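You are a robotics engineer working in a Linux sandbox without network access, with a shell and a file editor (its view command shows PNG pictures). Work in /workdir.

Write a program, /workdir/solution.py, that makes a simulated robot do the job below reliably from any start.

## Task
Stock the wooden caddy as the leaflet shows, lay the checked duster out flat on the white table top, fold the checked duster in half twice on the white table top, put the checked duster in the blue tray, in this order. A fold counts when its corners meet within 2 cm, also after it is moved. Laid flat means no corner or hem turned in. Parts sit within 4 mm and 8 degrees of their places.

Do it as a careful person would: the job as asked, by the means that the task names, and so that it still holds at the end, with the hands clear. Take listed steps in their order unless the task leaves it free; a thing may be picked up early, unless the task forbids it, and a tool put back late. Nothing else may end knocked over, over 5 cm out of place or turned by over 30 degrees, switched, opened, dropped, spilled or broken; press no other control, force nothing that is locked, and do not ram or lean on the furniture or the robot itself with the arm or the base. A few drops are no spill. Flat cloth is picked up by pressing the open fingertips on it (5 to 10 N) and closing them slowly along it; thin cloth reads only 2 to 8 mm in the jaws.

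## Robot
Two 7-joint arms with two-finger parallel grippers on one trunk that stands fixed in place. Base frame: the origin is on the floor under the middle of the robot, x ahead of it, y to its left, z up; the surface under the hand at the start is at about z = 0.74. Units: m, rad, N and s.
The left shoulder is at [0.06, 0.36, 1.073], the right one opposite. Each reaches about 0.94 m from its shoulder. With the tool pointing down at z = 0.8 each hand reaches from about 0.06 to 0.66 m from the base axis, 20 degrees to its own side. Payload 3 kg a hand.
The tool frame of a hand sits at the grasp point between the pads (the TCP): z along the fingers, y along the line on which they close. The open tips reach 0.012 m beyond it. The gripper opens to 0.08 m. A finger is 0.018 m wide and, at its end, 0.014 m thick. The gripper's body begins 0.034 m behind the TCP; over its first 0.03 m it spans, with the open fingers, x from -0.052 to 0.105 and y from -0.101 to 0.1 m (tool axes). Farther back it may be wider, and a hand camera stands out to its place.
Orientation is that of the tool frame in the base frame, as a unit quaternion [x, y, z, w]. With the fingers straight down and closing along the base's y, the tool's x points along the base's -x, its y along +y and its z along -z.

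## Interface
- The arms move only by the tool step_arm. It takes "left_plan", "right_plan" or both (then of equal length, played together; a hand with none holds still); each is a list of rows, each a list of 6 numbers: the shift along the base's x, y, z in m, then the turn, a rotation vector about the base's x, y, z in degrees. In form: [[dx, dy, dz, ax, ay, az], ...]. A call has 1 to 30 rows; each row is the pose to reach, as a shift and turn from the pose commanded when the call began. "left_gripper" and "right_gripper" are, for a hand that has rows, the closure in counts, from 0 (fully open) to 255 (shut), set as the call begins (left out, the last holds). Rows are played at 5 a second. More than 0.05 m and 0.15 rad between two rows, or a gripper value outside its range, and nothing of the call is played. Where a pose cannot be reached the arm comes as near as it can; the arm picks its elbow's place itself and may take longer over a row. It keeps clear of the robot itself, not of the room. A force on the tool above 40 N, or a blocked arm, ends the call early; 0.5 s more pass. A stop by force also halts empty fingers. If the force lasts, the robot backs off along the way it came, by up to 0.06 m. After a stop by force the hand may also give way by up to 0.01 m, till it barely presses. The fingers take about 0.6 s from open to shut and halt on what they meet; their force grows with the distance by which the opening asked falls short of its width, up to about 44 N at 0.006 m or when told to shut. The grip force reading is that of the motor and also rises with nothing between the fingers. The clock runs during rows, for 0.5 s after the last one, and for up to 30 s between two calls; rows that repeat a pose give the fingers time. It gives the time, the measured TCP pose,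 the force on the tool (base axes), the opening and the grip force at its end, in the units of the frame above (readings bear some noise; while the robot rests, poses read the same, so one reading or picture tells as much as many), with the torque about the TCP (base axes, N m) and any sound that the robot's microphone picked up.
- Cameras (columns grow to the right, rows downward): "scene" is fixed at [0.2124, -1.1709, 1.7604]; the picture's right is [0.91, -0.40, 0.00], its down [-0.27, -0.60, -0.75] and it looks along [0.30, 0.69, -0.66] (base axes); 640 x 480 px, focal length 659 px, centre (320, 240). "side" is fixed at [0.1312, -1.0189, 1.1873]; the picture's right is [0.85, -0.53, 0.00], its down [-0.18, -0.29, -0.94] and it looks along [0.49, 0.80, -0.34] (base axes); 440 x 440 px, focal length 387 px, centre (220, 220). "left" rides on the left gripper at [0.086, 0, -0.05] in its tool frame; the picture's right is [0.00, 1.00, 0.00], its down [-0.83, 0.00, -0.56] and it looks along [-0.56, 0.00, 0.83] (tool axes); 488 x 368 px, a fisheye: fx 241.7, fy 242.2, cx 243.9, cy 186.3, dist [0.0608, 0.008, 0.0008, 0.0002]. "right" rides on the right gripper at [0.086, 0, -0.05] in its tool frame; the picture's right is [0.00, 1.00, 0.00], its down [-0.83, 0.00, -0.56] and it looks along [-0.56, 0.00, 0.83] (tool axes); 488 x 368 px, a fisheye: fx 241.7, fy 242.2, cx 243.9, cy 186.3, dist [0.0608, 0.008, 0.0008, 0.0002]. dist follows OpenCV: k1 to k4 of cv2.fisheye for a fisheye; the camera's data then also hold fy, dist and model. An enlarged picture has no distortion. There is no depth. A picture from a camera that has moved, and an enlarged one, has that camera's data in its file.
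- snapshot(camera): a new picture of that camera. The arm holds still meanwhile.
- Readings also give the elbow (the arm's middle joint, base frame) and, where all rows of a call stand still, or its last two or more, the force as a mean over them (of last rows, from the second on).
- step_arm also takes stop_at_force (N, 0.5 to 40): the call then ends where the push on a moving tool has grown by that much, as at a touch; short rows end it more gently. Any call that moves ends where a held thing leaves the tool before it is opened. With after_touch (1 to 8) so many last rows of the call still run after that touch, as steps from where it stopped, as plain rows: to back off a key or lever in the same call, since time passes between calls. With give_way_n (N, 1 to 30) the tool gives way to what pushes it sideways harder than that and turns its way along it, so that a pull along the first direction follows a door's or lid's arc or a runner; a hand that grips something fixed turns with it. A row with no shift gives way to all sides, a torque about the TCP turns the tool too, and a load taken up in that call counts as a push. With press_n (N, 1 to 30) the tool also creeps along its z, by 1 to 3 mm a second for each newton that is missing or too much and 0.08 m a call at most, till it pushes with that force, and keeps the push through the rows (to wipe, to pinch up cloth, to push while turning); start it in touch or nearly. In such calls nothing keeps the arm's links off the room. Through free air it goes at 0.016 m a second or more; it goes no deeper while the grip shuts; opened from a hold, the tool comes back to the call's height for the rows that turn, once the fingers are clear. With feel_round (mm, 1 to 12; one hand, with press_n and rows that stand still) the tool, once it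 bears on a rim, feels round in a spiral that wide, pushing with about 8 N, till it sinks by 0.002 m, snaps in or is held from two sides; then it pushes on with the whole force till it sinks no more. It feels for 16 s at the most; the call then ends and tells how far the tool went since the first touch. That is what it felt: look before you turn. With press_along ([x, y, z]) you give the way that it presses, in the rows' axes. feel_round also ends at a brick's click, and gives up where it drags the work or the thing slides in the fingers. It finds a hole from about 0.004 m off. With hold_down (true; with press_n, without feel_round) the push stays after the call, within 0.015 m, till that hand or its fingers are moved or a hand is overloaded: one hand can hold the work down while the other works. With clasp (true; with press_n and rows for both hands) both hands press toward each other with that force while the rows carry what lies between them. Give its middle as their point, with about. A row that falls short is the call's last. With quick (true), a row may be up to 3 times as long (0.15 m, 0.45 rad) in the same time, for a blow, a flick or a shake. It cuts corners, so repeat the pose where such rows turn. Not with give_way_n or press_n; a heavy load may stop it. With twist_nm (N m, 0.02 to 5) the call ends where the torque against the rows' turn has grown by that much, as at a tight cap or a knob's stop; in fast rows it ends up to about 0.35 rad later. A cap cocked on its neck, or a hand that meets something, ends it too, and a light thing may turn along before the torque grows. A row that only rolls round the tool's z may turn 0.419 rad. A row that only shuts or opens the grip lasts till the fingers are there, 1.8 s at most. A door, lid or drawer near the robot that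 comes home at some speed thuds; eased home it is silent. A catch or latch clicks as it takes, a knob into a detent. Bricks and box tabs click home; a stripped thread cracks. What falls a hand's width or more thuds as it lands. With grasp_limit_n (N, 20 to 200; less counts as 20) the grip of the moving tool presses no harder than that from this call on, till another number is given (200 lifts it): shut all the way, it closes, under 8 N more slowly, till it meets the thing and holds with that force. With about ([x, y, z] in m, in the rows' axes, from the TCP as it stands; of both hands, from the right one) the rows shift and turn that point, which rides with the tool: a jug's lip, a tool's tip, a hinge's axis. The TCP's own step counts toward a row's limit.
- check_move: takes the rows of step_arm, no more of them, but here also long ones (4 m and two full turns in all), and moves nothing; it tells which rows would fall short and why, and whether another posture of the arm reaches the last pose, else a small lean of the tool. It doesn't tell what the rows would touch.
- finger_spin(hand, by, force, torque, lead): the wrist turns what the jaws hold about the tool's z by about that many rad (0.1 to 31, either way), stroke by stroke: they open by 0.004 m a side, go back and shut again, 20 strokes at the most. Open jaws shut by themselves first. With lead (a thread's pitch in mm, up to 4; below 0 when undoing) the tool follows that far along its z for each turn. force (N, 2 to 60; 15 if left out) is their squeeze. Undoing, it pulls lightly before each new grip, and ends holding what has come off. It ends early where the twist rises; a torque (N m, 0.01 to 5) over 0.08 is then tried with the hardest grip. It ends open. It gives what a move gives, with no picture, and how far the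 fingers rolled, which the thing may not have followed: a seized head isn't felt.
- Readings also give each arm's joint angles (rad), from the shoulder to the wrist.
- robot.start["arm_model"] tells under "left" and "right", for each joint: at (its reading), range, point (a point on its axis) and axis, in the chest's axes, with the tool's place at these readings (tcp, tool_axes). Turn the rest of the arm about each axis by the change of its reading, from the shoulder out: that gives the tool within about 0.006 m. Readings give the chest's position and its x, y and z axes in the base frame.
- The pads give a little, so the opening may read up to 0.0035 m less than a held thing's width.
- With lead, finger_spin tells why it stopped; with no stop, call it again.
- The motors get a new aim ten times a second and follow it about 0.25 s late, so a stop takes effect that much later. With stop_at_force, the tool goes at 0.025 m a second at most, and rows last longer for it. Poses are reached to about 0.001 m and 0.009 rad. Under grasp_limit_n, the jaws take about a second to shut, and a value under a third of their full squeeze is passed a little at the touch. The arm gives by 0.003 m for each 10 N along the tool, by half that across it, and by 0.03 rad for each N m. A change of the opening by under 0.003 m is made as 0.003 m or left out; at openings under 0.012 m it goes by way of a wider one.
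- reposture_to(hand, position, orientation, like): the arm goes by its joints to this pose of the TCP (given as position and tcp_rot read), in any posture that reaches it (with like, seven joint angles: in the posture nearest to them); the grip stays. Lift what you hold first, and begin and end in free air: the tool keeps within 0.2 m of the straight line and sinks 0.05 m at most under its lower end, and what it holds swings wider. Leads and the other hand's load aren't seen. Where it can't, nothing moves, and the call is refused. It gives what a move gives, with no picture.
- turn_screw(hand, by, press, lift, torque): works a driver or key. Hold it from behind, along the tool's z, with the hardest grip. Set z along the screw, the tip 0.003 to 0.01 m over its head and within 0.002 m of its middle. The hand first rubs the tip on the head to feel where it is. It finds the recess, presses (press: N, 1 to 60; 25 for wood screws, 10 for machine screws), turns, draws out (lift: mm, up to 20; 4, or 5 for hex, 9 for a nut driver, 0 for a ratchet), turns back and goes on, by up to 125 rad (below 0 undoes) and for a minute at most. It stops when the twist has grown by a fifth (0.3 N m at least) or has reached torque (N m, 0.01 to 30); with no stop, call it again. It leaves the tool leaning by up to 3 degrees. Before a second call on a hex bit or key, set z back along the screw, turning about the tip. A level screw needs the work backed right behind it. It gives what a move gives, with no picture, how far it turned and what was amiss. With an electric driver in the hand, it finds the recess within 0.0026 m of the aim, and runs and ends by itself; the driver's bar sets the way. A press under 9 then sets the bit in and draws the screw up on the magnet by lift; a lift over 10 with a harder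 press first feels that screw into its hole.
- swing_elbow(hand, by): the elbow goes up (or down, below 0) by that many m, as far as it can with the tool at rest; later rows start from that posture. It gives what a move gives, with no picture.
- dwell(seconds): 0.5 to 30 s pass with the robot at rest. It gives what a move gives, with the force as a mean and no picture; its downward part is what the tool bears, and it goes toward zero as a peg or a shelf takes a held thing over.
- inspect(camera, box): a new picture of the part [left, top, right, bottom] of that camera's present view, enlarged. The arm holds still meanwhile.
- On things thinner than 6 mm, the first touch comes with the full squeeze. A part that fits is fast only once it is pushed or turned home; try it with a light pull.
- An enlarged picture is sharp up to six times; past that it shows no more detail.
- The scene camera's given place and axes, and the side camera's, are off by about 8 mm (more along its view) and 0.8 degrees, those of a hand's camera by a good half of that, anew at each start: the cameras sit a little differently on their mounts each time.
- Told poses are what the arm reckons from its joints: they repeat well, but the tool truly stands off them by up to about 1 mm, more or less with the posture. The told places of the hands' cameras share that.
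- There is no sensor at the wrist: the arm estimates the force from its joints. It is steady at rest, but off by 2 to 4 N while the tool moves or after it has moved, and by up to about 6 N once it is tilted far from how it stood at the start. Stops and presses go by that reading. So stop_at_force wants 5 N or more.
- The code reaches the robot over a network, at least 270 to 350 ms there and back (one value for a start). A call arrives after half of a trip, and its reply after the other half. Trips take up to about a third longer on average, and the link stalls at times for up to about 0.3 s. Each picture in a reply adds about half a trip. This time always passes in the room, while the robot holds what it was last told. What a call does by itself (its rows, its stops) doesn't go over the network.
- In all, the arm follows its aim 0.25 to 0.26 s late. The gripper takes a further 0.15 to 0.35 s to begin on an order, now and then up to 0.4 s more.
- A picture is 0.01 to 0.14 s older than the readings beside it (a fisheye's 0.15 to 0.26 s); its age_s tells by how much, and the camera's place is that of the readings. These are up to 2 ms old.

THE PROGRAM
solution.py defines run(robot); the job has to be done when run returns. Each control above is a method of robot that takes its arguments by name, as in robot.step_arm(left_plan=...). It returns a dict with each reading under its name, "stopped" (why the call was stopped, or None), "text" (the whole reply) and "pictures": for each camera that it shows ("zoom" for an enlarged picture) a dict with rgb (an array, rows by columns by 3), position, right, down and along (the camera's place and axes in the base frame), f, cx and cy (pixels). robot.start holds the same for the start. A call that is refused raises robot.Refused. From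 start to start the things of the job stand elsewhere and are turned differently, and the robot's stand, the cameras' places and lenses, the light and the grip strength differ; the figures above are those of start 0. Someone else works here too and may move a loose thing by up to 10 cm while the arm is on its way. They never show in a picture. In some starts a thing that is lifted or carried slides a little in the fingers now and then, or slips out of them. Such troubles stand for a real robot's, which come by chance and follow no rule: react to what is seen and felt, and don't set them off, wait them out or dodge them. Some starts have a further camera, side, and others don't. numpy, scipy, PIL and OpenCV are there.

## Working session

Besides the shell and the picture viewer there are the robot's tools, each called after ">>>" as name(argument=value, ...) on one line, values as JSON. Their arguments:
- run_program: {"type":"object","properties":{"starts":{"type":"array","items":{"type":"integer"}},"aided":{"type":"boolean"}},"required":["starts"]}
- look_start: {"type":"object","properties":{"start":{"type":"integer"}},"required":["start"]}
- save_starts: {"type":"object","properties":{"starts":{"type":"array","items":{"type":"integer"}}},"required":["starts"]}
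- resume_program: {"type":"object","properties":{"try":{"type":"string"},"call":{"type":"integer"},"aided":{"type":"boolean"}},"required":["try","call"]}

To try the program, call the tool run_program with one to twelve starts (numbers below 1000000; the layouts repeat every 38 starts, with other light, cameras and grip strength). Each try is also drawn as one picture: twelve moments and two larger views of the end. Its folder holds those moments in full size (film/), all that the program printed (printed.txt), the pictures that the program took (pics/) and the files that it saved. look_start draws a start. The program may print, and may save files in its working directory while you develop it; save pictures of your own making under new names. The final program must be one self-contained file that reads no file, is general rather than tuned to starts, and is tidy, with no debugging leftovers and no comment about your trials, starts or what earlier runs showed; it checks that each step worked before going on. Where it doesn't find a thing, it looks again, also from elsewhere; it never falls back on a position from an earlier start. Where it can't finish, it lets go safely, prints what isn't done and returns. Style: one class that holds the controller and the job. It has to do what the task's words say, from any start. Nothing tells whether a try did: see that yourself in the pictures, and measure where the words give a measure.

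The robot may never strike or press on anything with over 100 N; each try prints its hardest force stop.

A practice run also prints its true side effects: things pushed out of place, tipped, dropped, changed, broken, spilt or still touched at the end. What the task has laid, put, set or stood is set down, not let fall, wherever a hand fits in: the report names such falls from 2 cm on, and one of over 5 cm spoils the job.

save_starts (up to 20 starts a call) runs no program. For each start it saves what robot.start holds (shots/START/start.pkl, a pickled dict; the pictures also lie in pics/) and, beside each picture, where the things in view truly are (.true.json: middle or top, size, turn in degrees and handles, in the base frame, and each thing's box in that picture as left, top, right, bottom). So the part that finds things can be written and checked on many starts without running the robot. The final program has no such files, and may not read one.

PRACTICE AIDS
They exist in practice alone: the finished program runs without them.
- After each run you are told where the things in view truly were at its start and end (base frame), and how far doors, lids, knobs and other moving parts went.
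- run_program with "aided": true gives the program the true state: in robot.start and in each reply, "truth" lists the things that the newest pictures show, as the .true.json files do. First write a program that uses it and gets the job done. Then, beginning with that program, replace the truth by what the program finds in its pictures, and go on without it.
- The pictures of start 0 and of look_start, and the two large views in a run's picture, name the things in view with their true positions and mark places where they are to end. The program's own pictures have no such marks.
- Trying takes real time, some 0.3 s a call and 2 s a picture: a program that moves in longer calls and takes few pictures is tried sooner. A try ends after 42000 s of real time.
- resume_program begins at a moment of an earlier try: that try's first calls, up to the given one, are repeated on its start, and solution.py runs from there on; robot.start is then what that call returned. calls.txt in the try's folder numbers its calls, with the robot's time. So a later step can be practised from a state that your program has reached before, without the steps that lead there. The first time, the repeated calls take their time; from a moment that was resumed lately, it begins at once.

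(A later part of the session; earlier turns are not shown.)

```bash
cd /workdir && cat src/g_look.py src/h_cloth.py
```

```text
    # ------------------------------------------------------------ seeing the duster

    def duster_outline(self, views):
        """The duster's outline (anticlockwise, a point every 2 mm) in views, and whether they show it all round."""
        raster = level_grid(self.table, 0.8, 0.002, TABLE_Z + 0.002)
        layers = []
        for view in views:
            caddy = covered(view, [hull_of_block(block(self.caddy, BOARD_HALF, POST_Z))])
            layer = sample(view, raster, np.where(caddy | self.on_leaflet(view), np.float32("nan"), redness(view["image"])))
            layer[unit(view["frame"][:3, 3] - raster)[..., 2] < 0.55] = np.nan
            layers.append(layer - np.nanpercentile(layer[within(self.table, TABLE_HALF, raster) & (layer > -0.1)], 35))
        red = np.fmin.reduce(layers)
        checks = cv2.morphologyEx(np.uint8(red > 0.09), cv2.MORPH_OPEN, disc(1))
        patches, _ = cv2.findContours(cv2.morphologyEx(checks, cv2.MORPH_CLOSE, disc(12)), cv2.RETR_EXTERNAL,
                                      cv2.CHAIN_APPROX_NONE)
        if max(map(cv2.contourArea, patches), default=0) < 1000:
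            return None, False
        columns, rows = max(patches, key=cv2.contourArea)[::-1, 0].T
        unseen = ndimage.maximum_filter(np.isnan(red), 9)[rows, columns]
        return evenly(raster[rows, columns, :2], 0.002), not unseen.any()

    def see_duster(self):
        """The duster's outline, seen from above where it last lay or, failing that, sought over the whole table."""
        views, outline = [], None
        for turn in (0.0, -0.6, 0.6, -1.2):
            view = self.look_at(self.duster, 0.46, slant=0.15, yaw=self.table[2] + turn)
            views += [] if view is None else [view]
            outline, whole = self.duster_outline(views) if views else (None, False)
            if outline is None:
                outline, whole = self.duster_outline(self.survey(0.05 * turn))[0], False
            if outline is not None:
                self.duster = (outline.min(0) + outline.max(0)) / 2
            if whole:
                break
        if outline is None:
            raise RuntimeError("the duster was not found")
        self.note_duster(views, outline)
        return outline, views
    # ------------------------------------------------------------ handling cloth

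    def free_room(self, points):
        """How far points of the table lie from its edge and from the things on it."""
        raster = level_grid(self.table, 0.85, 0.005, TABLE_Z)[..., :2]
        things = [block(self.tray, TRAY_HALF, TABLE_Z), *self.obstacles()]
        room = np.min([(TABLE_HALF - np.abs(to_local(self.table, raster))).min(-1),
                       *(side_gap(thing, raster) for thing in things)], 0)
        cells = np.moveaxis((points - raster[0, 0]) / 0.005, -1, 0)[::-1]
        return ndimage.map_coordinates(room, cells, order=1, cval=-1)

    def work_spot(self):
        """The middle of the room for the duster: before the robot, but well off the caddy."""
        along = min(to_local(self.table, [0.55, 0.0])[1], to_local(self.table, self.caddy)[1] - 0.42)
        return to_base(self.table, [-0.18, along])

    def reaching(self, hand, position, yaw, lean):
        """A tool pose that leans toward yaw by lean, tilted outward as far as the arm needs to reach it."""
        shoulder = self.arms[hand]["points"][0]
        for tilt in np.arange(0.0, 0.9, 0.06):
            pose = tool_pose(position, yaw, lean * heading(yaw) + tilt * unit(position[:2] - shoulder[:2]))
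            hub, fingers = transform(pose, [0, 0, -0.207]) - shoulder, pose[:3, 2]
            if length(hub - 0.088 * unit(hub - fingers * (hub @ fingers))) < 0.695:
                break
        return pose

    def plan_pinches(self, tracks, opening, flips=(0.0, np.pi)):
        """Plan for hands to come down on the first place of their tracks, follow them and rise from the last.

        A track's rows are x, y, yaw and z; the jaws close across the yaw.
        """
        choices = {}
        for hand, track in tracks.items():
            choices[hand] = []
            for flip, lean in grid(flips, [0.0, 0.2, -0.2, 0.4, -0.4, 0.6]):
                path = [self.reaching(hand, row[[0, 1, 3]], row[2] + flip, lean) for row in track]
                choices[hand].append((2 * abs(lean) + 20 * abs(path[0][2, 1]),
                                      [shifted(path[0], HOVER), *path, shifted(path[-1], HOVER)]))
        return self.plan(choices, opening, 0.005)

    def follow(self, plan, first, last, step, **options):
        """Take the hands through a stretch of their planned paths."""
        return self.move({hand: way["path"][first:last] for hand, way in plan.items()}, step, **options)

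    def nudge(self, shifts, step=0.01, **options):
        """Shift hands, each by its own level vector and, if a third number is given, upward."""
        return self.move({hand: [shifted(self.aim[hand], sum(shift[2:]), shift)] for hand, shift in shifts.items()},
                         step, **options)

    def bear_down(self, hands, press, opening=None, shifts=None):
        """Press the fingertips on the cloth, slide them by shifts and work the jaws along it. The push stays."""
        push = {"press_n": press, "press_along": [0, 0, -1]}
        self.nudge(dict.fromkeys(hands, (0, 0)), settle=4, **push)
        if shifts is not None:
            self.nudge(shifts, **push)
        if opening is not None:
            self.set_jaws(hands, opening, grasp_limit_n=200, **push)
        self.note_action()

    def ease_off(self, hands, press):
        """Take the push off the fingertips."""
        self.nudge(dict.fromkeys(hands, (0, 0, 0.005 + GIVE * press)), 0.02, settle=2)
        self.aim.update({hand: self.pose(hand) for hand in hands})

    def pinch(self, plan, opening, press, shifts=None):
        """Pinch up cloth where a plan comes down. Gives the least thickness that a hand holds."""
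        self.take_up(plan)
        self.move({hand: [way["path"][0], *(shifted(way["path"][1], up) for up in (0.014, 0.005, 0.0))]
                   for hand, way in plan.items()}, 0.025, opening=opening)
        self.bear_down(plan, press, 0.0, shifts)
        self.ease_off(plan, press)
        return min(map(self.opening, plan))

    def let_go(self, hands, opening):
        """Open the jaws and rise."""
        self.set_jaws(hands, opening)
        self.move({hand: [shifted(self.aim[hand], HOVER)] for hand in hands}, 0.025)

    def put_down(self):
        """After a mishap, bring what the hands still hold well over the table, lower it and let go."""
        hands = [hand for hand in HANDS if self.opening(hand) < 0.02 or self.aim[hand][2, 3] < CARRY_Z]
        if not hands:
            return
        spots = np.array([self.aim[hand][:3, 3] for hand in hands])
        inward = max(0.2 - TABLE_HALF[0] - to_local(self.table, spots)[:, 0].min(), 0) * heading(self.table[2])
        if any(THINNEST < self.opening(hand) < 0.02 for hand in hands):
            low = PINCH_Z + 0.03 if self.free_room(spots[:, :2] + inward).min() > 0.12 else CARRY_Z
            sink = max(spots[:, 2].min() - low, 0)
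            self.move({hand: [shifted(self.aim[hand], up, inward) for up in (0.01, -sink)] for hand in hands}, 0.025)
        self.let_go(hands, TIP_SPAN)

    @staticmethod
    def lay_track(hold, end, hang, over_edge, low=0.06):
        """Rows of x, y, yaw and z along which cloth that hangs at hold is drawn out flat to end.

        Either its tail is set on the table, or all of it is lowered before the table and drawn up over the edge.
        """
        if over_edge:
            edge = hang + EDGE_GAP
            slope = [(edge + 0.05, hang), (edge + 0.05, low + 0.02), (edge, low), (0.0, low)]
        else:
            slope = [(hang + DRAG, hang - 0.015), (0.42 * hang + DRAG, 0.68 * hang),
                     (0.1 * hang + 0.65 * DRAG, 0.3 * hang), (0.0, low)]
        aloft = np.linspace(hold, to_base(end, [-slope[0][0], 0.0, end[2]]), 4)
        return np.array([*([*place, PINCH_Z + hang + 0.015] for place in aloft),
                         *([*to_base(end, [-back, 0.0, end[2]]), PINCH_Z + up] for back, up in slope)])

    def lay_ends(self, grip, hang, width, over_edge):
        """The places to which a grip may draw cloth, and how ill each suits for room and reach."""
        along = np.arange(-0.6, 0.6, 0.02)
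        if over_edge:
            ends = self.on_table([hang + EDGE_GAP - TABLE_HALF[0]], along, [0.0])
        else:
            ends = self.on_table(np.arange(-0.31, 0.2, 0.02), along, np.radians(np.arange(-180, 180, 10)))
        room = self.free_room(to_base(ends[:, None], grid(np.linspace(-hang - DRAG, 0.03, 8),
                                                          np.linspace(-0.5, 0.5, 7) * width))).reshape(-1, 8, 7)
        costs = 2 * np.exp(-room[:, 2:].min((1, 2)) / 0.025) + (0 if over_edge else np.exp(-room.min((1, 2)) / 0.03))
        costs += 3 * length(to_base(ends, [-0.45 * hang, 0.0]) - self.work_spot())
        for hand, pinch in grip.items():
            for back, easy in ((0.0, 0.68), (hang, 0.7)):
                reach = length(to_base(ends, pinch[:2] - [back, 0]) - self.arms[hand]["points"][0, :2])
                costs += 40 * np.maximum(reach - easy, 0.38 - reach).clip(0) ** 2
        return ends, costs

    def plan_lay(self, grips, hang, width, ways, opening, flips=(0.0, np.pi)):
        """Plan to lift cloth and draw it out flat where there is most room. Gives the plan and where it ends.

        grips are the (cost, hold, grip) to choose from: the hold (x, y, yaw, z) faces the way the cloth is to be
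        drawn, and the grip gives each hand's pinch (x, y, yaw) in its frame. ways are the values of over_edge.
        """
        options = []
        for (cost, hold, grip), over_edge in itertools.product(grips, ways):
            start = self.plan_pinches(tracks_of(grip, hold[None]), opening, flips)
            if start is None:
                continue
            ends, costs = self.lay_ends(grip, hang, width, over_edge)
            facing = bearing(grip["left"][:2]) - np.pi / 2 if len(grip) == 2 else -hold[2]
            turns = wrap(ends[:, 2] + facing) - wrap(hold[2] + facing)
            costs += cost + ways.index(over_edge) + 0.15 * np.abs(turns) + sum(way["cost"] for way in start.values())
            costs += (len(grip) - 1) * 2 * np.maximum(np.abs(wrap(ends[:, 2] + facing)) - 1.0, 0) ** 2
            for _ in range(6):
                best = costs.argmin()
                options.append((costs[best], hold, grip, np.array([*ends[best, :2], hold[2] + turns[best]]), over_edge))
                costs[length(ends[:, :2] - ends[best, :2]) + 0.15 * np.abs(turns - turns[best]) < 0.05] = np.inf
        for cost, hold, grip, end, over_edge in sorted(options, key=lambda option: option[0]):
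            rows = np.vstack([hold, self.lay_track(hold[:3], end, hang, over_edge)])
            plan = cost < 25 and self.plan_pinches(tracks_of(grip, rows), opening, flips)
            print("  lay", round(cost, 2), list(grip), hold, end, over_edge, plan and [way["index"] for way in plan.values()])
            if plan:
                return plan, end
        return None, None

    # ------------------------------------------------------------ laying the duster flat

    def trail(self, tips):
        """Lift the duster by one tip, so that it untwists, and trail it out on the table. Gives where the tip lies."""
        tips = tips[np.argsort(tips[:, 3] - 10 * length(tips[:, :2] - self.duster))[:3]]
        grips = [(0.7 * rank, np.array([*to_base(tip[:3], [-0.04, 0.0, tip[2]]), PINCH_Z + 0.01]), {hand: np.zeros(3)})
                 for rank, tip in enumerate(tips) for hand in HANDS]
        plan, end = self.plan_lay(grips, LONGEST_HANG, 0.14, [False], TIP_SPAN)
        if plan is None:
            raise RuntimeError("no hand can get at the duster")
        if self.pinch(plan, TIP_SPAN, 8) < THINNEST:
            raise RuntimeError("the fingers did not catch the duster")
        self.follow(plan, 2, 6, 0.03, settle=6)
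        self.follow(plan, 6, -1, 0.025)
        self.duster = to_base(end, [-0.2, 0.0])
        self.let_go(plan, TIP_SPAN)
        return end[:2]

    def plan_stretch(self, pair):
        """Plan to pinch two tips, the first with the left hand, lift them side by side and draw them apart."""
        pinches = np.array([tip_pinch(*pair), tip_pinch(*pair[::-1])])
        across = pinches[0, :2] - pinches[1, :2]
        hold, aloft = np.array([*pinches[:, :2].mean(0), bearing(-leftward(across))]), np.array([*self.work_spot(), 0.0])
        slack = length(across) / 2 - 0.02
        tracks = {}
        for hand, pinch in zip(HANDS, pinches):
            outward = SIDE[hand] * np.pi / 2
            askew, rows = wrap(pinch[2] - hold[2] - outward), []
            for half, left_over, share, up in ((slack + 0.02, 1, 0, 0.008), (slack, 1, 0, 0.03), (slack, 0, 0, 0.25),
                                               (slack, 0, 0.5, 0.38), (slack, 0, 1, 0.38), (0.25, 0, 1, 0.38)):
                place = hold + share * (aloft - hold)
                rows.append([*to_base(place, half * heading(outward)),
                             place[2] + outward + left_over * askew + pinch[3], PINCH_Z + up])
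            tracks[hand] = np.array(rows)
        return self.plan_pinches(tracks, TIP_SPAN) if abs(hold[2]) < 2.0 else None

    def spread(self, pair, plan, diagonal):
        """Pinch two tips as planned, pull the duster taut between them and draw it out. Gives where they lie."""
        slack = {hand: -0.01 * pinch[3] * heading(pinch[2])
                 for hand, pinch in zip(HANDS, (tip_pinch(*pair), tip_pinch(*pair[::-1])))}
        if self.pinch(plan, TIP_SPAN, 8, slack) < THINNEST:
            raise RuntimeError("the fingers did not catch the duster")
        self.follow(plan, 2, 6, 0.03, settle=2)
        if not self.follow(plan, 6, 7, 0.0065, stop_at_force=5) or min(map(self.opening, HANDS)) < THINNEST:
            raise RuntimeError("it slipped from the fingers")
        self.move({hand: [shifted(self.aim[hand], level=(0.0, -0.006 * SIDE[hand]))] for hand in HANDS})
        left, right = (self.aim[hand][:3, 3] for hand in HANDS)
        span = length(left - right)
        hang = np.sqrt(max(diagonal ** 2 - (span + 0.11) ** 2, (0.52 * diagonal) ** 2))
        forward = -leftward(unit(pair[0, :2] - pair[1, :2])) @ heading(pair[:, 2]).sum(0)
        print("  taut", span, diagonal, hang, forward)
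        self.note_hang()
        grips = []
        for way in (1.0, -1.0):
            hold = np.array([*(left + right)[:2] / 2, np.arccos(way), left[2]])
            grip = {hand: np.array([0.0, way * SIDE[hand] * span / 2, bearing(-leftward(self.aim[hand][:2, 1])) - hold[2]])
                    for hand in HANDS}
            grips.append((12 * max(-way * forward - 0.4, 0), hold, grip))
        plan, end = self.plan_lay(grips, hang, span + 0.12, [True, False], 0.0, [0.0])
        if plan is None:
            raise RuntimeError("the hands cannot lay the duster out")
        self.follow(plan, 1, 6, 0.03, settle=3)
        self.follow(plan, 6, -1, 0.02)
        self.duster = to_base(end, [-hang / 2, 0.0])
        self.land(heading(end[2]))
        return [self.aim[hand][:2, 3] for hand in HANDS]

    def land(self, ahead):
        """Set down two held corners in turn, each with a sweep that trails its flap outward, and smooth the hem."""
        left = unit((self.aim["left"] - self.aim["right"])[:2, 3])
        sink = PINCH_Z + 0.005 - self.aim["left"][2, 3]
        self.nudge(dict.fromkeys(HANDS, 0.03 * left), 0.02)
        for hand in HANDS:
            inward = -SIDE[hand] * left
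            self.nudge({hand: at_height(0.04 * inward, sink), OTHER[hand]: 0.04 * inward})
            self.nudge(dict.fromkeys(HANDS, 0.035 * inward))
            self.bear_down([hand], 7, TIP_SPAN)
        self.bear_down(HANDS, 7, shifts={hand: (0.021 * SIDE[hand] - 0.03) * left + 0.03 * ahead for hand in HANDS})
        self.ease_off(HANDS, 7)
        self.nudge(dict.fromkeys(HANDS, (0, 0, HOVER)), 0.025)

    def open_up(self, outline, handled):
        """Lift the duster and lay it down more open. handled lists the spots last held, each with its credit.

        A tip that hung free is a corner of the duster; one that was held is less to be trusted. Gives the new list.
        """
        tips, diagonal = tips_of(outline), length(outline[::4, None] - outline[::4]).max()
        credits = np.clip((2.5 - tips[:, 3]) / 0.8, 0, 1)
        for spot, credit in handled:
            credits[length(tips[:, :2] - spot) < 0.08] *= credit
        print("  tips", np.c_[tips, credits].round(3).tolist(), diagonal)
        pairs = [list(pair) for pair in itertools.permutations(range(len(tips)), 2) if handled and diagonal > 0.3]

        def merit(pair):
            across = np.subtract(*tips[pair, :2])
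            side = np.interp(length(across) / diagonal, [0.35, 0.55, 0.72, 0.86, 0.94], [-1.0, 0.4, 1.0, 1.0, 0.3])
            return credits[pair].sum() + side + 0.1 * unit(across)[1]

        for pair in sorted(pairs, key=merit, reverse=True)[:8]:
            plan = self.plan_stretch(tips[pair])
            print("  pair", pair, merit(pair), plan and [way["cost"] for way in plan.values()])
            if plan is not None:
                return list(zip(self.spread(tips[pair], plan, max(diagonal, 0.44)), 0.7 * credits[pair]))
        return [(self.trail(tips), 0.5)]

    # ------------------------------------------------------------ the tray

    def plan_drag(self, goal):
        """Plan to take the tray by one of its walls and draw it to a place."""
        start, self.tray = self.tray, None
        rows = np.array([[*place, TABLE_Z + TRAY_HEIGHT - 0.008]
                         for place in (start, (*goal[:2], start[2] + wrap(2 * (goal[2] - start[2])) / 2))])
        plans = [self.plan_pinches(tracks_of({hand: np.array([*heading(way) * (TRAY_HALF - 0.002), way + np.pi / 2])},
                                             rows), 0.04)
                 for hand in HANDS for way in np.arange(4) * np.pi / 2]
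        self.tray = start
        return min(filter(None, plans), key=lambda plan: sum(way["cost"] for way in plan.values()), default=None)

    def see_tray(self):
        """Find the tray anew, from close by or, failing that, over the whole table."""
        view = self.look_at(self.tray, 0.36, slant=0.15)
        if not (view is not None and self.find_tray([view]) or self.find_tray(self.survey())):
            raise RuntimeError("the tray was not found")

    def drag_tray(self, goal):
        """Draw the tray over the table to a place, and see that it stands there."""
        for _ in range(4):
            if length(self.tray[:2] - goal[:2]) < 0.015 and abs(wrap(2 * (self.tray[2] - goal[2]))) < 0.2:
                return
            plan = self.plan_drag(goal)
            if plan is None:
                raise RuntimeError("no hand can move the tray there")
            self.take_up(plan)
            self.move({hand: [way["path"][0], shifted(way["path"][1], 0.03)] for hand, way in plan.items()}, opening=0.04)
            if not self.follow(plan, 1, 2, 0.005, stop_at_force=8):
                self.set_jaws(plan, 0.0, grasp_limit_n=200)
                self.follow(plan, 2, 3, 0.02)
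                self.tray = goal
            self.let_go(plan, 0.04)
            self.see_tray()
        raise RuntimeError("the tray would not go to its place")
```

```bash
cd /workdir && cat dev/hook.py dev/f1.py dev/c14.py dev/c15.py; echo ------; cat dev/c9.py; echo ------; cat dev/c11.py; echo -----; cat tools/build.sh tools/close.sh tools/last.sh tools/states.py tools/dust.py
```

```text
import sys, time, pickle, traceback
def setup(robot):
    sys.stdout=open('log.txt','w',buffering=1); np.set_printoptions(precision=4,suppress=True,linewidth=200)
    job=Job(robot); job.t0=time.time(); job.ncall=0; job.truth={}
    order=job.order
    def logged(control,**a):
        r=order(control,**a); job.ncall+=1
        for t in r.get('truth') or []:
            o=job.truth.get(t['name']); job.truth[t['name']]=t
            if o and 'centre' in t and 'tape' not in t['name'] and length(np.subtract(o['centre'],t['centre']))>0.012 and max(o['centre'][2],t['centre'][2])<(0.8 if 'leaf' not in t['name'] else 2): print('  MOVED',t['name'],o['centre'],t['centre'],o.get('yaw'),t.get('yaw'),'tilt',t.get('tilt'))
        if r.get('truth'): job.truths=r['truth']
        H=[h for h in HANDS if h+'_plan' in a or a.get('hand')==h]
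        print('#%d %.1f/%.0f'%(job.ncall,job.readings['t'],time.time()-job.t0),control[:4],a.get('camera',''),*[f"{h[0]} n{len(a.get(h+'_plan',[]))} p{job.readings[h+'_position']} f{job.readings[h+'_contact_force']} w{job.opening(h)}" for h in H],
              'dq %.2f'%np.abs(job.joints(a['hand'])-a['like']).max() if 'like' in a else '',*[k for k in a if k in('press_n','stop_at_force','feel_round')],r.get('stopped') or '')
        return r
    job.order=logged
    def note_held(view,held,step):
        c=transform(view['tool']@held,[0,0,step.shape.height/2]); T=[t for t in getattr(job,'truths',[]) if step.shape.name in t['name'] and step.colour in t['name']]
        if T:
            t=min(T,key=lambda t:length(t['centre']-c)); d=(t['centre']-c)@(view['tool']@held)[:3,:3]
            if length(d)>0.003 or t['tilt']>3:
                print('  SLID',d*1000,t['tilt']); job.saved.setdefault('slid',[]).append((view,held,step[0],step[1][0],t))
    def note_trouble(step):
        job.order('snapshot',camera='scene')
        print('  TRUTH',[(t['centre'],t['tilt']) for t in getattr(job,'truths',[]) if step.shape.name in t['name'] and step.colour in t['name']])
    def note_stray(views,step,spot):
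        T=[t for t in getattr(job,'truths',[]) if step.shape.name in t['name'] and step.colour in t['name']]
        print('  STRAY TRUTH',[(t['centre'],t['tilt']) for t in T]); job.nstray=getattr(job,'nstray',0)+1
        dump('stray%d'%job.nstray,dict(views=views,step=STOCK.index(step),spot=spot,truth=T,state=state(job),wide=getattr(job,'wide',None)))
    spots=job.stray_spots
    def stray_spots(views,colour): job.wide=views; return spots(views,colour)
    job.stray_spots=stray_spots
    def note_duster(views,outline):
        job.ndust=getattr(job,'ndust',0)+1; d=job.truth.get('checked duster')
        if d: D=np.array(d['own_corners']); print('  DUSTER',job.ndust,D[:,:2].tolist(),'adj',np.round(length(D-np.roll(D,-1,0))*1000),d['top_z'],d['lies_open'])
        dump('dust%02d'%job.ndust,dict(views=[{k:v for k,v in w.items() if k!='whole'} for w in views],outline=outline,truth=d,state=state(job),call=job.ncall))
    job.note_duster=note_duster; job.note_hang=job.note_action=lambda:None
    job.note_stray=note_stray; job.note_held=note_held; job.note_trouble=note_trouble
    return job
def pack(x):
    if isinstance(x,dict): return {k:(v.astype(np.float16) if k in('image','whole') else pack(v)) for k,v in x.items()}
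    if isinstance(x,(list,tuple)): return [pack(v) for v in x]
    return x
def dump(name,x): pickle.dump(pack(x),open(name+'.pkl','wb'))
def state(j):
    d={k:getattr(j,k,None) for k in ('table','tray','leaflet','caddy','heap','duster','home','mount','gains','rest','arms')}
    d['loose']=[(p.colour,p.shape.name,p.spot,p.axis) for p in j.loose]; d['seated']=[STOCK.index(p) for p in j.seated]; return d
def restore(j,d):
    SH={s.name:s for s in (SPOOL,POT,ROLL)}
    for k,v in d.items(): setattr(j,k,v)
    j.loose=[Part(c,SH[n],np.array(s),np.array(a)) for c,n,s,a in d['loose']]; j.seated=[STOCK[i] for i in d['seated']]
def resume(robot):
    import base64
    st=robot.start
    if 'left_position' not in st: st=dict(st,**robot.dwell(seconds=0.5))
    S=pickle.loads(base64.b64decode(STATES)); key=min(S,key=lambda k:np.abs(np.r_[st['left_position'],st['right_position']]-k).sum())
    Job.arm_model=lambda s,h:S[key]['arms'][h]
    class R:
        start=st
        def __getattr__(s,k): return getattr(robot,k)
    job=setup(R()); restore(job,S[key]); return job
def duster(job,cam='scene'):
    job.order('snapshot',camera=cam); d=job.truth['checked duster']; print('   duster',d['own_corners'],d['top_z'],d['lies_open']); return np.array(d['own_corners'])
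def spread(C): return length(C[:,None]-C).max()
def layers(job,yaw,tag):
    job.order('snapshot',camera='scene'); d=job.truth['checked duster']; D=np.array(d['own_corners']); R=np.c_[to_local([*D.mean(0)[:2],yaw],D),D[:,2]-D[:,2].mean()]
    print('  L',tag,np.round(R*1000).astype(int).tolist(),'adj',np.round(length(D-np.roll(D,-1,0))*1000),'max %.0f'%(1000*spread(D)),d['top_z'],d['lies_open']); return D
def cloth(job,n=5):
    if job.heap is not None:
        job.duster,job.heap=job.heap[:2],None
        job.see_tray(); job.home=job.tray
        job.drag_tray(job.on_table([-0.15],[-0.54],[0.0])[0])
    handled=[]
    for k in range(n):
        print('===== round',k)
        O,V=job.see_duster()
        d=job.truth['checked duster']
        if d['lies_open']>0.965: break
        try: handled=job.open_up(O,handled)
        except RuntimeError as e:
            print('TROUBLE',e); job.put_down(); handled=[]
    else: job.see_duster()
def run(robot):
    job=resume(robot)
    try: cloth(job)
    except Exception: traceback.print_exc(file=sys.stdout)
    dump('state',state(job))
def run(robot):
    job=resume(robot)
    def pics(b=[134,108,354,328]):
        for h in HANDS: job.order('inspect',camera=h,box=b)
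        print('   ',job.truth['checked duster']['own_corners'])
    try:
        O,V=job.see_duster(); T=tips_of(O); T=T[np.argsort(-T[:,0])[:2]]; T=T[np.argsort(-T[:,1])]
        job.note_action=pics
        job.spread(T,job.plan_stretch(T),0.5); job.see_duster()
    except Exception: traceback.print_exc(file=sys.stdout)
    dump('state',state(job))
------
def run(robot):
    job=resume(robot)
    def pics(b=[144,118,344,318]):
        for h in HANDS: job.order('inspect',camera=h,box=b)
    try:
        D=duster(job); a,b=(D[0,:2]+D[3,:2])/2,(D[1,:2]+D[2,:2])/2; w=0.204; yaw=bearing(b-a); hang=length(a-b)/2; inset=0.02; op=0.07; z0=TABLE_Z+PINCH_Z
        hold=np.array([*to_base([*(a+b)/2,yaw],[0,-w/2]),yaw]); edge=np.array([*to_base(job.table,[-0.352,-0.06]),job.table[2]])
        def row(x,z,e=edge): return [*to_base(e,[x,0,e[2]]),z]
        rows=np.array([[*hold,z0+0.004],row(0,z0+hang+0.01,hold),row(-0.05,z0+hang+0.01),row(-0.05,z0+0.03),row(0.0,z0+0.012),row(hang+0.02,z0+0.012)])
        plan=job.plan_pinches(HANDS,[np.c_[to_base(rows[:,:3],[0,s*(w/2-inset)]),rows[:,2]+np.pi/2,rows[:,3]] for s in (1,-1)],op)
        layers(job,hold[2],'before')
        print('pinch',job.pinch(plan,op,10,0.0015)); layers(job,hold[2],'pinched')
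        job.move({hand: way["path"][2:5] for hand, way in plan.items()}, 0.02, settle=4); layers(job,edge[2],'hang'); pics()
        job.move({hand: way["path"][5:7] for hand, way in plan.items()}, 0.015); layers(job,edge[2],'laid'); pics()
        job.set_jaws(plan,0.024); layers(job,edge[2],'opened'); d=heading(edge[2])
        job.move({h:[shifted(job.aim[h],0.006),shifted(job.aim[h],0.006,0.05*d)] for h in plan},0.01); layers(job,edge[2],'swept'); pics()
        job.move({h:[shifted(job.aim[h],0.06),shifted(job.aim[h],0.08,-0.1*d)] for h in plan},0.025); layers(job,edge[2],'free'); pics([114,58,374,318]); print('edge',edge)
    except Exception: traceback.print_exc(file=sys.stdout)
    dump('state',state(job))
------
def drag_tray(job,goal):
    h='right'; z=TABLE_Z+TRAY_HEIGHT-0.008; was,job.tray=job.tray,None
    for k in (2,0,1,3):
        way=heading(k*np.pi/2); p=way*(TRAY_HALF-0.002); rows=np.array([was,goal])
        plan=job.plan_pinches([h],[np.c_[to_base(rows,p),rows[:,2]+(k+1)*np.pi/2,[z,z]]],0.04)
        if plan: break
    job.take_up(plan); P=plan[h]['path']; job.move({h:P[:2]},0.02,opening=0.04); job.set_jaws([h],0.0,grasp_limit_n=200); print('tray',k,job.opening(h))
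    job.move({h:P[2:3]},0.02); job.let_go([h],0.04); job.tray=goal
    job.order('snapshot',camera='scene'); print(goal,job.truth['tray'])
def run(robot):
    job=resume(robot); job.tray=np.array([0.722,-0.339,np.radians(17)])
    def pics(b=[114,88,374,348]):
        for h in HANDS: job.order('inspect',camera=h,box=b)
    try:
        D=duster(job); w=0.204; yaw=job.table[2]; op=0.076; m=0.056; z0=TABLE_Z+PINCH_Z; hang=0.155-m-op/2; inset=0.02
        drag_tray(job,np.array([*to_base(job.table,[-0.352+0.16,-0.31]),yaw]))
        mid=to_base([*D.mean(0)[:2],yaw],[0.0775,-w/2])
        hold=np.array([*to_base([*mid,yaw],[0.0775-m,0]),yaw]); ey=job.tray[2]
        end=np.array([*to_base([*job.tray[:2],ey],[-0.145,0]),ey])
        def row(x,z,e=end): return [*to_base(e,[x,0,e[2]]),z]
        rows=np.array([[*hold,z0+0.005],row(-0.3*hang,z0+0.8*hang,hold),row(-0.5*hang,z0+hang+0.055,hold),row(-0.04,z0+hang+0.055),row(-0.04,z0+hang+0.01),row(0,z0+hang+0.005),row(0.04,z0+0.04),row(0.09,z0+0.03),row(0.13,z0+0.028),row(0.19,z0+0.028),row(0.172,z0+0.011)])
        plan=job.plan_pinches(HANDS,[np.c_[to_base(rows[:,:3],[0,s*(w/2-inset)]),rows[:,2]+np.pi/2,rows[:,3]] for s in (1,-1)],op)
        go=lambda a,b,s,**k: job.move({hand: way["path"][a:b] for hand, way in plan.items()}, s, **k)
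        layers(job,hold[2],'before')
        print('pinch',job.pinch(plan,op,12,0.0015),[job.opening(h) for h in HANDS]); layers(job,hold[2],'pinched'); pics()
        go(2,6,0.02,settle=2); layers(job,ey,'hang'); pics(); print([job.opening(h) for h in HANDS])
        go(6,11,0.015); layers(job,ey,'laid'); pics()
        go(11,12,0.008); pics(); job.bear_down(HANDS,op,12); layers(job,ey,'opened'); pics()
        job.move({h:[shifted(job.aim[h],0.08)] for h in HANDS},0.025); layers(job,ey,'free'); pics([84,28,404,348])
    except Exception: traceback.print_exc(file=sys.stdout)
    dump('state',state(job))
-----
#!/bin/bash
cd /workdir; cat src/[a-y]_*.py "$@" > solution.py; python3 -c "import ast;ast.parse(open('solution.py').read())"
cd /workdir; r=$(ls -d runs/* | tail -1); echo $r; grep -v "insp\|MOVED${1}" $r/log.txt | sed 's/np.float64//g;s/np.int64//g' | cut -c1-170; python3 - <<F
exec(open('tools/dust.py').read().split("if __name")[0])
F=sorted(glob.glob('$r/pics/*zoom.png'))[-${2:-10}:]; I=[cv2.resize(L(f)[::-1,::-1],(230,230),interpolation=cv2.INTER_AREA) for f in F]; T=[tile(f,230,0.25)[0] for f in sorted(glob.glob('$r/dust*'))]
montage(I[::2]+T[:1]+I[1::2]+T[-1:],len(I)//2+1,'view/a.png')
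F
#!/bin/bash
cd /workdir; r=$(ls -d runs/* | tail -1); echo $r; grep -v "${3:-snap\|insp}" $r/log.txt | cut -c1-200; tail -1 $r/calls.txt; python3 tools/sq.py ${1:-4} ${2:-320} $(ls $r/pics/*zoom*.png | tail -${4:-24})
# usage: states.py item...   item = truth:34 | runs/xxx   -> dev/states.py
import re,base64
exec(open('/workdir/tools/lib.py').read())
S={}
for a in sys.argv[1:]:
    if a.startswith('truth:'): S[(0,)*6]=state(truth_job(int(a[6:])))
    else:
        a,_,n=a.partition('@'); log=open(a+'/log.txt').read()
        if n: log=log[:log.find('\n#%d '%(int(n)+1))]
        key=sum((eval((re.findall(' %s n\\d+ p(\\[.*?\\])'%h,log) or ['[0,0,0]'])[-1]) for h in 'lr'),[])
        S[tuple(key)]=pickle.load(open(a+'/state.pkl','rb'))
open('/workdir/dev/states.py','w').write('STATES=%r\n'%base64.b64encode(pickle.dumps(S)))
# montage of duster views: dust.py cols size runs...
exec(open('/workdir/tools/lib.py').read())
def tile(f,size,half=0.33):
    D=undump(f); O=D['outline']; c=(O.min(0)+O.max(0))/2; st=2*half/size
    R=level_grid(c,half,st,TABLE_Z+0.002); im=u8(sample(D['views'][-1],R)).copy()
    px=lambda p:tuple(np.int32(np.round((np.array(p[:2])-R[0,0,:2])/st)).tolist())
    for t in tips_of(O): cv2.line(im,px(t),px(to_base(t[:3],[0.03,0])),(0,0,255),1)
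    if D['truth']:
        for q in D['truth']['own_corners']: cv2.circle(im,px(q),2,(0,220,0),-1)
    return topshow(im),'%s.%s %s'%(f.split('start')[1].split('/')[0],f[-6:-4].lstrip('0'),D['truth'] and D['truth']['lies_open'])
if __name__=='__main__':
    cols,size=int(sys.argv[1]),int(sys.argv[2]); T=[]
    for r in sys.argv[3:]: T+=[tile(f,size) for f in (sorted(glob.glob(r+'/dust*.pkl')) if not r.endswith('pkl') else [r])]
    montage([t[0] for t in T],cols,'/workdir/view/a.png',[t[1] for t in T])
```

```bash
cd /workdir && cat src/d_see.py
```

```text
    # ------------------------------------------------------------ seeing

    def view_of(self, picture, camera):
        """A white-balanced picture with its camera's data, the robot's own parts blanked out as NaN."""
        image = picture["rgb"].astype(np.float32)
        if camera not in self.gains:
            pixels = image[::4, ::4].reshape(-1, 3)
            pale = pixels[(pixels.min(1) > 0.72 * pixels.max(1)) & (pixels.max(1) < 250)]
            self.gains[camera] = 170 / np.median(pale[pale[:, 0] >= np.percentile(pale[:, 0], 35)], 0)
        told = rigid(np.transpose([picture[axis] for axis in ("right", "down", "along")]), picture["position"])
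        view = {"camera": camera, "told": told, "frame": told, "tool": self.pose(camera) if camera in HANDS else None,
                "focal": np.array([picture["f"], picture.get("fy", picture["f"])]),
                "centre": np.array([picture["cx"], picture["cy"]]) - 0.5, "dist": picture.get("dist"),
                "image": image * self.gains[camera]}
        view["whole"] = view["image"].copy()
        self.remount(view)
        rows, columns = image.shape[:2]
        lines = sight_lines(view, np.stack(np.meshgrid(np.arange(1.5, columns, 4), np.arange(1.5, rows, 4)), -1))
        hidden = np.zeros(lines.shape[:2], bool)
        for hand in HANDS:
            centres, radii = self.idle_body(hand)
            offsets, radii = centres[0] - view["frame"][:3, 3], 1.15 * radii + 0.003
            apart = length(offsets) > np.maximum(1.2 * radii, 0.06)
            widths = np.sqrt(1 - (radii[apart] / length(offsets[apart])) ** 2)
            hidden |= (lines @ unit(offsets[apart]).T > widths).any(-1)
        hidden = cv2.resize(hidden.astype(np.uint8), (columns, rows), interpolation=cv2.INTER_NEAREST)
        blank = ndimage.binary_dilation(ndimage.binary_erosion(image.max(-1) == 0, iterations=2), iterations=6)
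        view["image"][(hidden > 0) | blank] = np.nan
        return view

    def remount(self, view):
        """Set a hand camera's view to where that camera is known to sit."""
        if view["tool"] is not None:
            view["frame"] = view["tool"] @ self.mount[view["camera"]] @ np.linalg.inv(view["tool"]) @ view["told"]

    def look(self, camera):
        """A new view from a camera."""
        return self.view_of(self.order("snapshot", camera=camera)["pictures"][camera], camera)

    def enlarge(self, view, point, reach):
        """A new, enlarged view of what lies within reach of a point in a hand camera's last view."""
        half = reach * view["focal"][0] / length(point - view["frame"][:3, 3])
        box = np.clip(project(view, point) + [[-half], [half]], 0, view["image"].shape[1::-1])
        reply = self.order("inspect", camera=view["camera"], box=np.round(box).astype(int).ravel().tolist())
        return self.view_of(reply["pictures"]["zoom"], view["camera"])

    def viewpoints(self, hand, target, height, yaw=None, slant=0.3):
        """Choices of poses whose camera, height above a point, sees it from about slant off the vertical."""
        outward = bearing(target[:2] - self.arms[hand]["points"][0, :2])
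        wanted = self.table[2] if yaw is None else yaw
        choices = []
        for turn, extra, tilt in grid([0, -0.4, 0.4, -0.8, 0.8], [0, 0.15, 0.3, 0.45], [0, 0.25, 0.5]):
            ahead = heading(wanted + turn)
            eye = at_height(target[:2] - height * np.tan(slant + extra) * ahead, TABLE_Z + height)
            pose = camera_pose(eye, wanted + turn, tilt * heading(outward) + (slant + extra - 0.45) * ahead)
            choices.append((abs(turn) + 3 * extra + 3 * tilt, [pose]))
        return choices

    def look_at(self, target, height, hands=HANDS, margin=0.025, **how):
        """A view of a point of the table from the hand camera that gets there best, or None."""
        plans = [self.plan({hand: self.viewpoints(hand, target, height, **how)}, margin=margin) for hand in hands]
        costs = [plan[hand]["cost"] + length(target[:2] - self.arms[hand]["points"][0, :2]) if plan else np.inf
                 for hand, plan in zip(hands, plans)]
        if not np.isfinite(min(costs)):
            return None
        self.take_up(plans[np.argmin(costs)])
        return self.look(hands[np.argmin(costs)])

    @staticmethod
    def track_features(views, centre):
        """The pixels (views x features, NaN if lost) of small features of the things about a centre."""
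        step, level = 0.001, TABLE_Z + 0.025
        raster = level_grid(centre, 0.26, step, level)
        pictures, valid = [], []
        for view in views:
            grey = np.log(sample(view, raster)[..., 1] + 15)
            seen = np.isfinite(grey)
            grey = np.where(seen, grey, np.nanmean(grey))
            detail = cv2.GaussianBlur(grey, (0, 0), 1.0) - cv2.GaussianBlur(grey, (0, 0), 8.0)
            pictures.append(np.clip(128 + 110 * detail, 0, 255).astype(np.uint8))
            valid.append(ndimage.minimum_filter(seen, 25, mode="constant").astype(np.uint8))
        first = cv2.goodFeaturesToTrack(pictures[0], 250, 0.02, 8, mask=valid[0], blockSize=9)
        if first is None:
            raise RuntimeError("the camera shows nothing to take its bearings by")
        tracks = [first[:, 0]]
        for picture, seen in zip(pictures[1:], valid[1:]):
            there, found, _ = cv2.calcOpticalFlowPyrLK(pictures[0], picture, first, None, winSize=(15, 15), maxLevel=3)
            back, _, _ = cv2.calcOpticalFlowPyrLK(picture, pictures[0], there, None, winSize=(15, 15), maxLevel=3)
            good = (found[:, 0] > 0) & (length(back - first)[:, 0] < 0.3)
            good &= ndimage.map_coordinates(seen, there[:, 0, ::-1].T, order=0) > 0
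            tracks.append(np.where(good[:, None], there[:, 0], np.nan))
        tracks = np.array(tracks)
        tracks = tracks[:, np.isfinite(tracks[..., 0]).sum(0) >= 3]
        return np.array([project(view, at_height(raster[0, 0, :2] + step * track, level))
                         for view, track in zip(views, tracks)])

    def fit_mount(self, hand, views, pixels):
        """Shift and turn a hand's camera till its sight lines to each feature meet. Gives their median miss."""
        seen = np.isfinite(pixels[..., 0])

        def misses(change):
            turn = Rotation.from_rotvec(change[3:]).as_matrix()
            self.mount[hand] = rigid(turn, change[:3] + CAMERA_SEAT - turn @ CAMERA_SEAT)
            for view in views:
                self.remount(view)
            lines = np.array([sight_lines(view, np.nan_to_num(row)) for view, row in zip(views, pixels)])
            eyes = np.array([view["frame"][:3, 3] for view in views])[:, None, :, None]
            across = (np.eye(3) - lines[..., None] * lines[..., None, :]) * seen[..., None, None]
            points = np.linalg.solve(across.sum(0) + 1e-9 * np.eye(3), (across @ eyes).sum(0))
            return (across @ unit((points - eyes)[..., 0])[..., None])[..., 0][seen]

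        best = least_squares(lambda change: np.r_[misses(change).ravel(), 0.2 * change], np.zeros(6),
                             loss="cauchy", f_scale=0.001, x_scale=0.005, diff_step=None, max_nfev=30)
        return np.median(length(misses(best.x)))

    def calibrate(self, hand, centre):
        """Learn how a hand's camera sits on its mount, by turning it over the things about a centre."""
        ahead = unit(centre - self.arms[hand]["points"][0, :2])
        views = []
        for k, (turn, pitch, roll) in enumerate(((0.0, -0.15, 0.0), (0.0, -0.6, 0.0), (-0.6, -0.2, 0.45),
                                                 (-1.5, 0.0, 0.15), (0.0, 0.3, 0.0), (0.6, -0.2, -0.45),
                                                 (1.5, 0.0, -0.15))):
            choices = []
            for share, back in grid([1.0, 0.8, 0.6, 0.4], [0.07, 0.1, 0.14]):
                eye = at_height(centre - back * ahead + 0.03 * min(k, 1) * heading(2.4 * k), TABLE_Z + 0.29)
                choices.append((10 * back - 3 * share, [camera_pose(eye, bearing(ahead) + share * turn,
                                                                    share * (pitch * ahead + roll * leftward(ahead)))]))
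            plan = self.plan({hand: choices}, margin=0.045)
            if plan is not None:
                self.take_up(plan)
                views.append(self.look(hand))
        self.saved[hand] = (views, centre)
        if len(views) < 4 or self.fit_mount(hand, views, self.track_features(views, centre)) > 0.004:
            self.mount[hand] = np.eye(4)
            return False
        return True

    @staticmethod
    def fit_outline(views, feature, corners, places, step, finest=0.005):
        """The place at which a flat shape stands out best from its surroundings in a feature.

        The search begins at places, about step apart. Gives the place and each side's contrast.
        """
        images = [feature(view["image"]) for view in views]
        sides = np.roll(corners, -1, 0) - corners
        edge = corners[:, None] + np.linspace(0.05, 0.95, 12)[:, None] * sides[:, None]
        inward = unit(np.roll(sides, -1, 0))[:, None]

        def contrast(places, blur):
            inner, outer = (to_base(places[:, None, None], edge + way * blur * inward) for way in (1, -1))
            steps = np.array([sample(view, inner, image) - sample(view, outer, image)
                              for view, image in zip(views, images)])
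            return np.nansum(np.clip(steps / 0.4, -1, 1), (0, 3)) / (np.isfinite(steps).sum((0, 3)) + 4)

        return best_place(contrast, places, step, finest, length(corners[:, :2]).max())

    def find_table(self, views, finest):
        """Find the table as the largest light area. Tells whether its edges bear that out."""
        step = 0.01
        raster = level_grid((0.7, 0.0), 1.5, step, TABLE_Z)
        light = [np.clip(4 * (lightness(sample(view, raster)) - 4.4), -2, 1) for view in views]
        votes = np.nan_to_num(np.fmin.reduce(light), nan=0.1).astype(np.float32)
        middle, size = (len(raster) - 1) / 2, tuple(np.round(2 * TABLE_HALF / step).astype(int).tolist())
        guesses = []
        for yaw in np.arange(-0.9, 0.9, 0.03):
            turned = cv2.warpAffine(votes, cv2.getRotationMatrix2D((middle, middle), np.degrees(yaw), 1), votes.shape)
            _, score, _, spot = cv2.minMaxLoc(cv2.blur(turned, size), np.uint8(length(raster - raster.mean((0, 1))) < 0.7))
            guesses.append((score, *to_base((0.7, 0.0, yaw), step * (np.array(spot) - middle)), yaw))
        places = max(guesses)[1:] + grid(*[np.linspace(-0.06, 0.06, 7)] * 3)
        top = at_height(rectangle(TABLE_HALF), TABLE_Z)
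        self.table, contrast = self.fit_outline(views, lightness, top, places, 0.03, finest)
        self.contrast = contrast
        return max(contrast[0], contrast[2]) > 0.15 and contrast[1] + contrast[3] > 0.5

    @staticmethod
    def leaflet_card():
        """The corners of the leaflet's leaning card, in the frame of its foot."""
        return at_height(rectangle((LEAFLET_SETBACK / 2, LEAFLET_HALF_WIDTH)) + [LEAFLET_SETBACK / 2, 0],
                         TABLE_Z + LEAFLET_HEIGHT * np.array([1, 0, 0, 1]))

    def find_leaflet(self, views):
        """Find the leaflet; if it is not made out, all the back of the table is avoided."""
        places = self.on_table(np.arange(0.04, 0.18, 0.015), np.arange(-0.5, 0.5, 0.015), np.arange(-0.3, 0.31, 0.075))
        place, contrast = self.fit_outline(views, lightness, self.leaflet_card(), places, 0.012)
        self.contrast = contrast
        self.leaflet = place if contrast.sum() > 0.5 else None

    def find_tray(self, views):
        """Find the tray by its rim. Tells whether it was seen."""
        rim = at_height(rectangle(TRAY_HALF), TABLE_Z + TRAY_HEIGHT)
        places = self.on_table(np.arange(-0.27, 0.28, 0.03), np.arange(-0.6, 0.61, 0.03), np.arange(-1.5, 1.6, 0.2))
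        place, contrast = self.fit_outline(views, blueness, rim, places, 0.03)
        self.contrast = contrast
        if contrast.sum() > 1:
            self.tray = place
        return contrast.sum() > 1

    def on_table(self, depths, widths, yaws):
        """A raster of places given in the table's frame, in the base frame."""
        return to_base(self.table, grid(depths, widths, yaws)) + [0, 0, self.table[2]]

    def busiest_spot(self, hand, views):
        """The spot in easy reach of a hand about which the views show the most coloured detail."""
        raster = level_grid(self.table, 0.75, 0.005, TABLE_Z + 0.02)
        local = to_local(self.table, raster)
        inside = (np.abs(local) < TABLE_HALF - 0.03).all(-1) & (local[..., 0] < 0.05)
        detail = []
        for view in views:
            picture = sample(view, raster)
            warmth = np.maximum(picture[..., 0] - picture[..., 2], 0)
            detail.append(np.nan_to_num(np.hypot(*np.gradient(warmth)), nan=-1.0))
        busy = ndimage.gaussian_filter(np.clip(np.max(detail, 0), 0, 30) * inside, 14)
        distance = length(raster[..., :2] - self.arms[hand]["points"][0, :2])
        ease = np.exp(-((distance - 0.52) / 0.2) ** 2) * (local[..., 1] < TABLE_HALF[1] - 0.3) * (local[..., 0] < -0.1)
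        return raster[np.unravel_index(np.argmax(busy * ease), busy.shape)][:2]

    def survey(self, offset=0.0):
        """Views from above of the whole front of the table; an offset gives other viewpoints."""
        views = [self.look_at(to_base(self.table, [-0.12 + offset, along - abs(offset)]), 0.36, margin=0.04)
                 for along in (-0.38, -0.05, 0.22, 0.48)]
        return [view for view in views if view is not None]

    def take_stock(self, views):
        """Find the tray, the caddy and the loose parts in views of the whole table."""
        self.find_tray(views)
        self.find_caddy(views, self.on_table(np.arange(-0.28, 0.2, 0.02), np.arange(-0.6, 0.6, 0.02),
                                             np.arange(0, 2 * np.pi, 0.2)))
        if self.tray is None or self.caddy is None:
            raise RuntimeError("the tray or the caddy was not found")
        self.fit_caddy(min(views, key=lambda view: length(view["frame"][:2, 3] - self.caddy[:2])))
        self.find_heap(views)
        self.find_parts(views)

    def get_bearings(self):
        """Find the furniture, calibrate the hand cameras and find the things of the job."""
        views = [self.view_of(picture, camera) for camera, picture in self.robot.start["pictures"].items()]
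        if not self.find_table(views, 0.02):
            raise RuntimeError("the table was not found")
        for hand in HANDS:
            self.park(hand)
        for hand in HANDS:
            self.calibrate(hand, self.busiest_spot(hand, [view for view in views if view["camera"] in HANDS]))
        overview = self.saved["survey"] = self.survey()
        self.find_table(overview, 0.004)
        self.find_leaflet(overview + [self.look("scene")])
        self.take_stock(overview)
```

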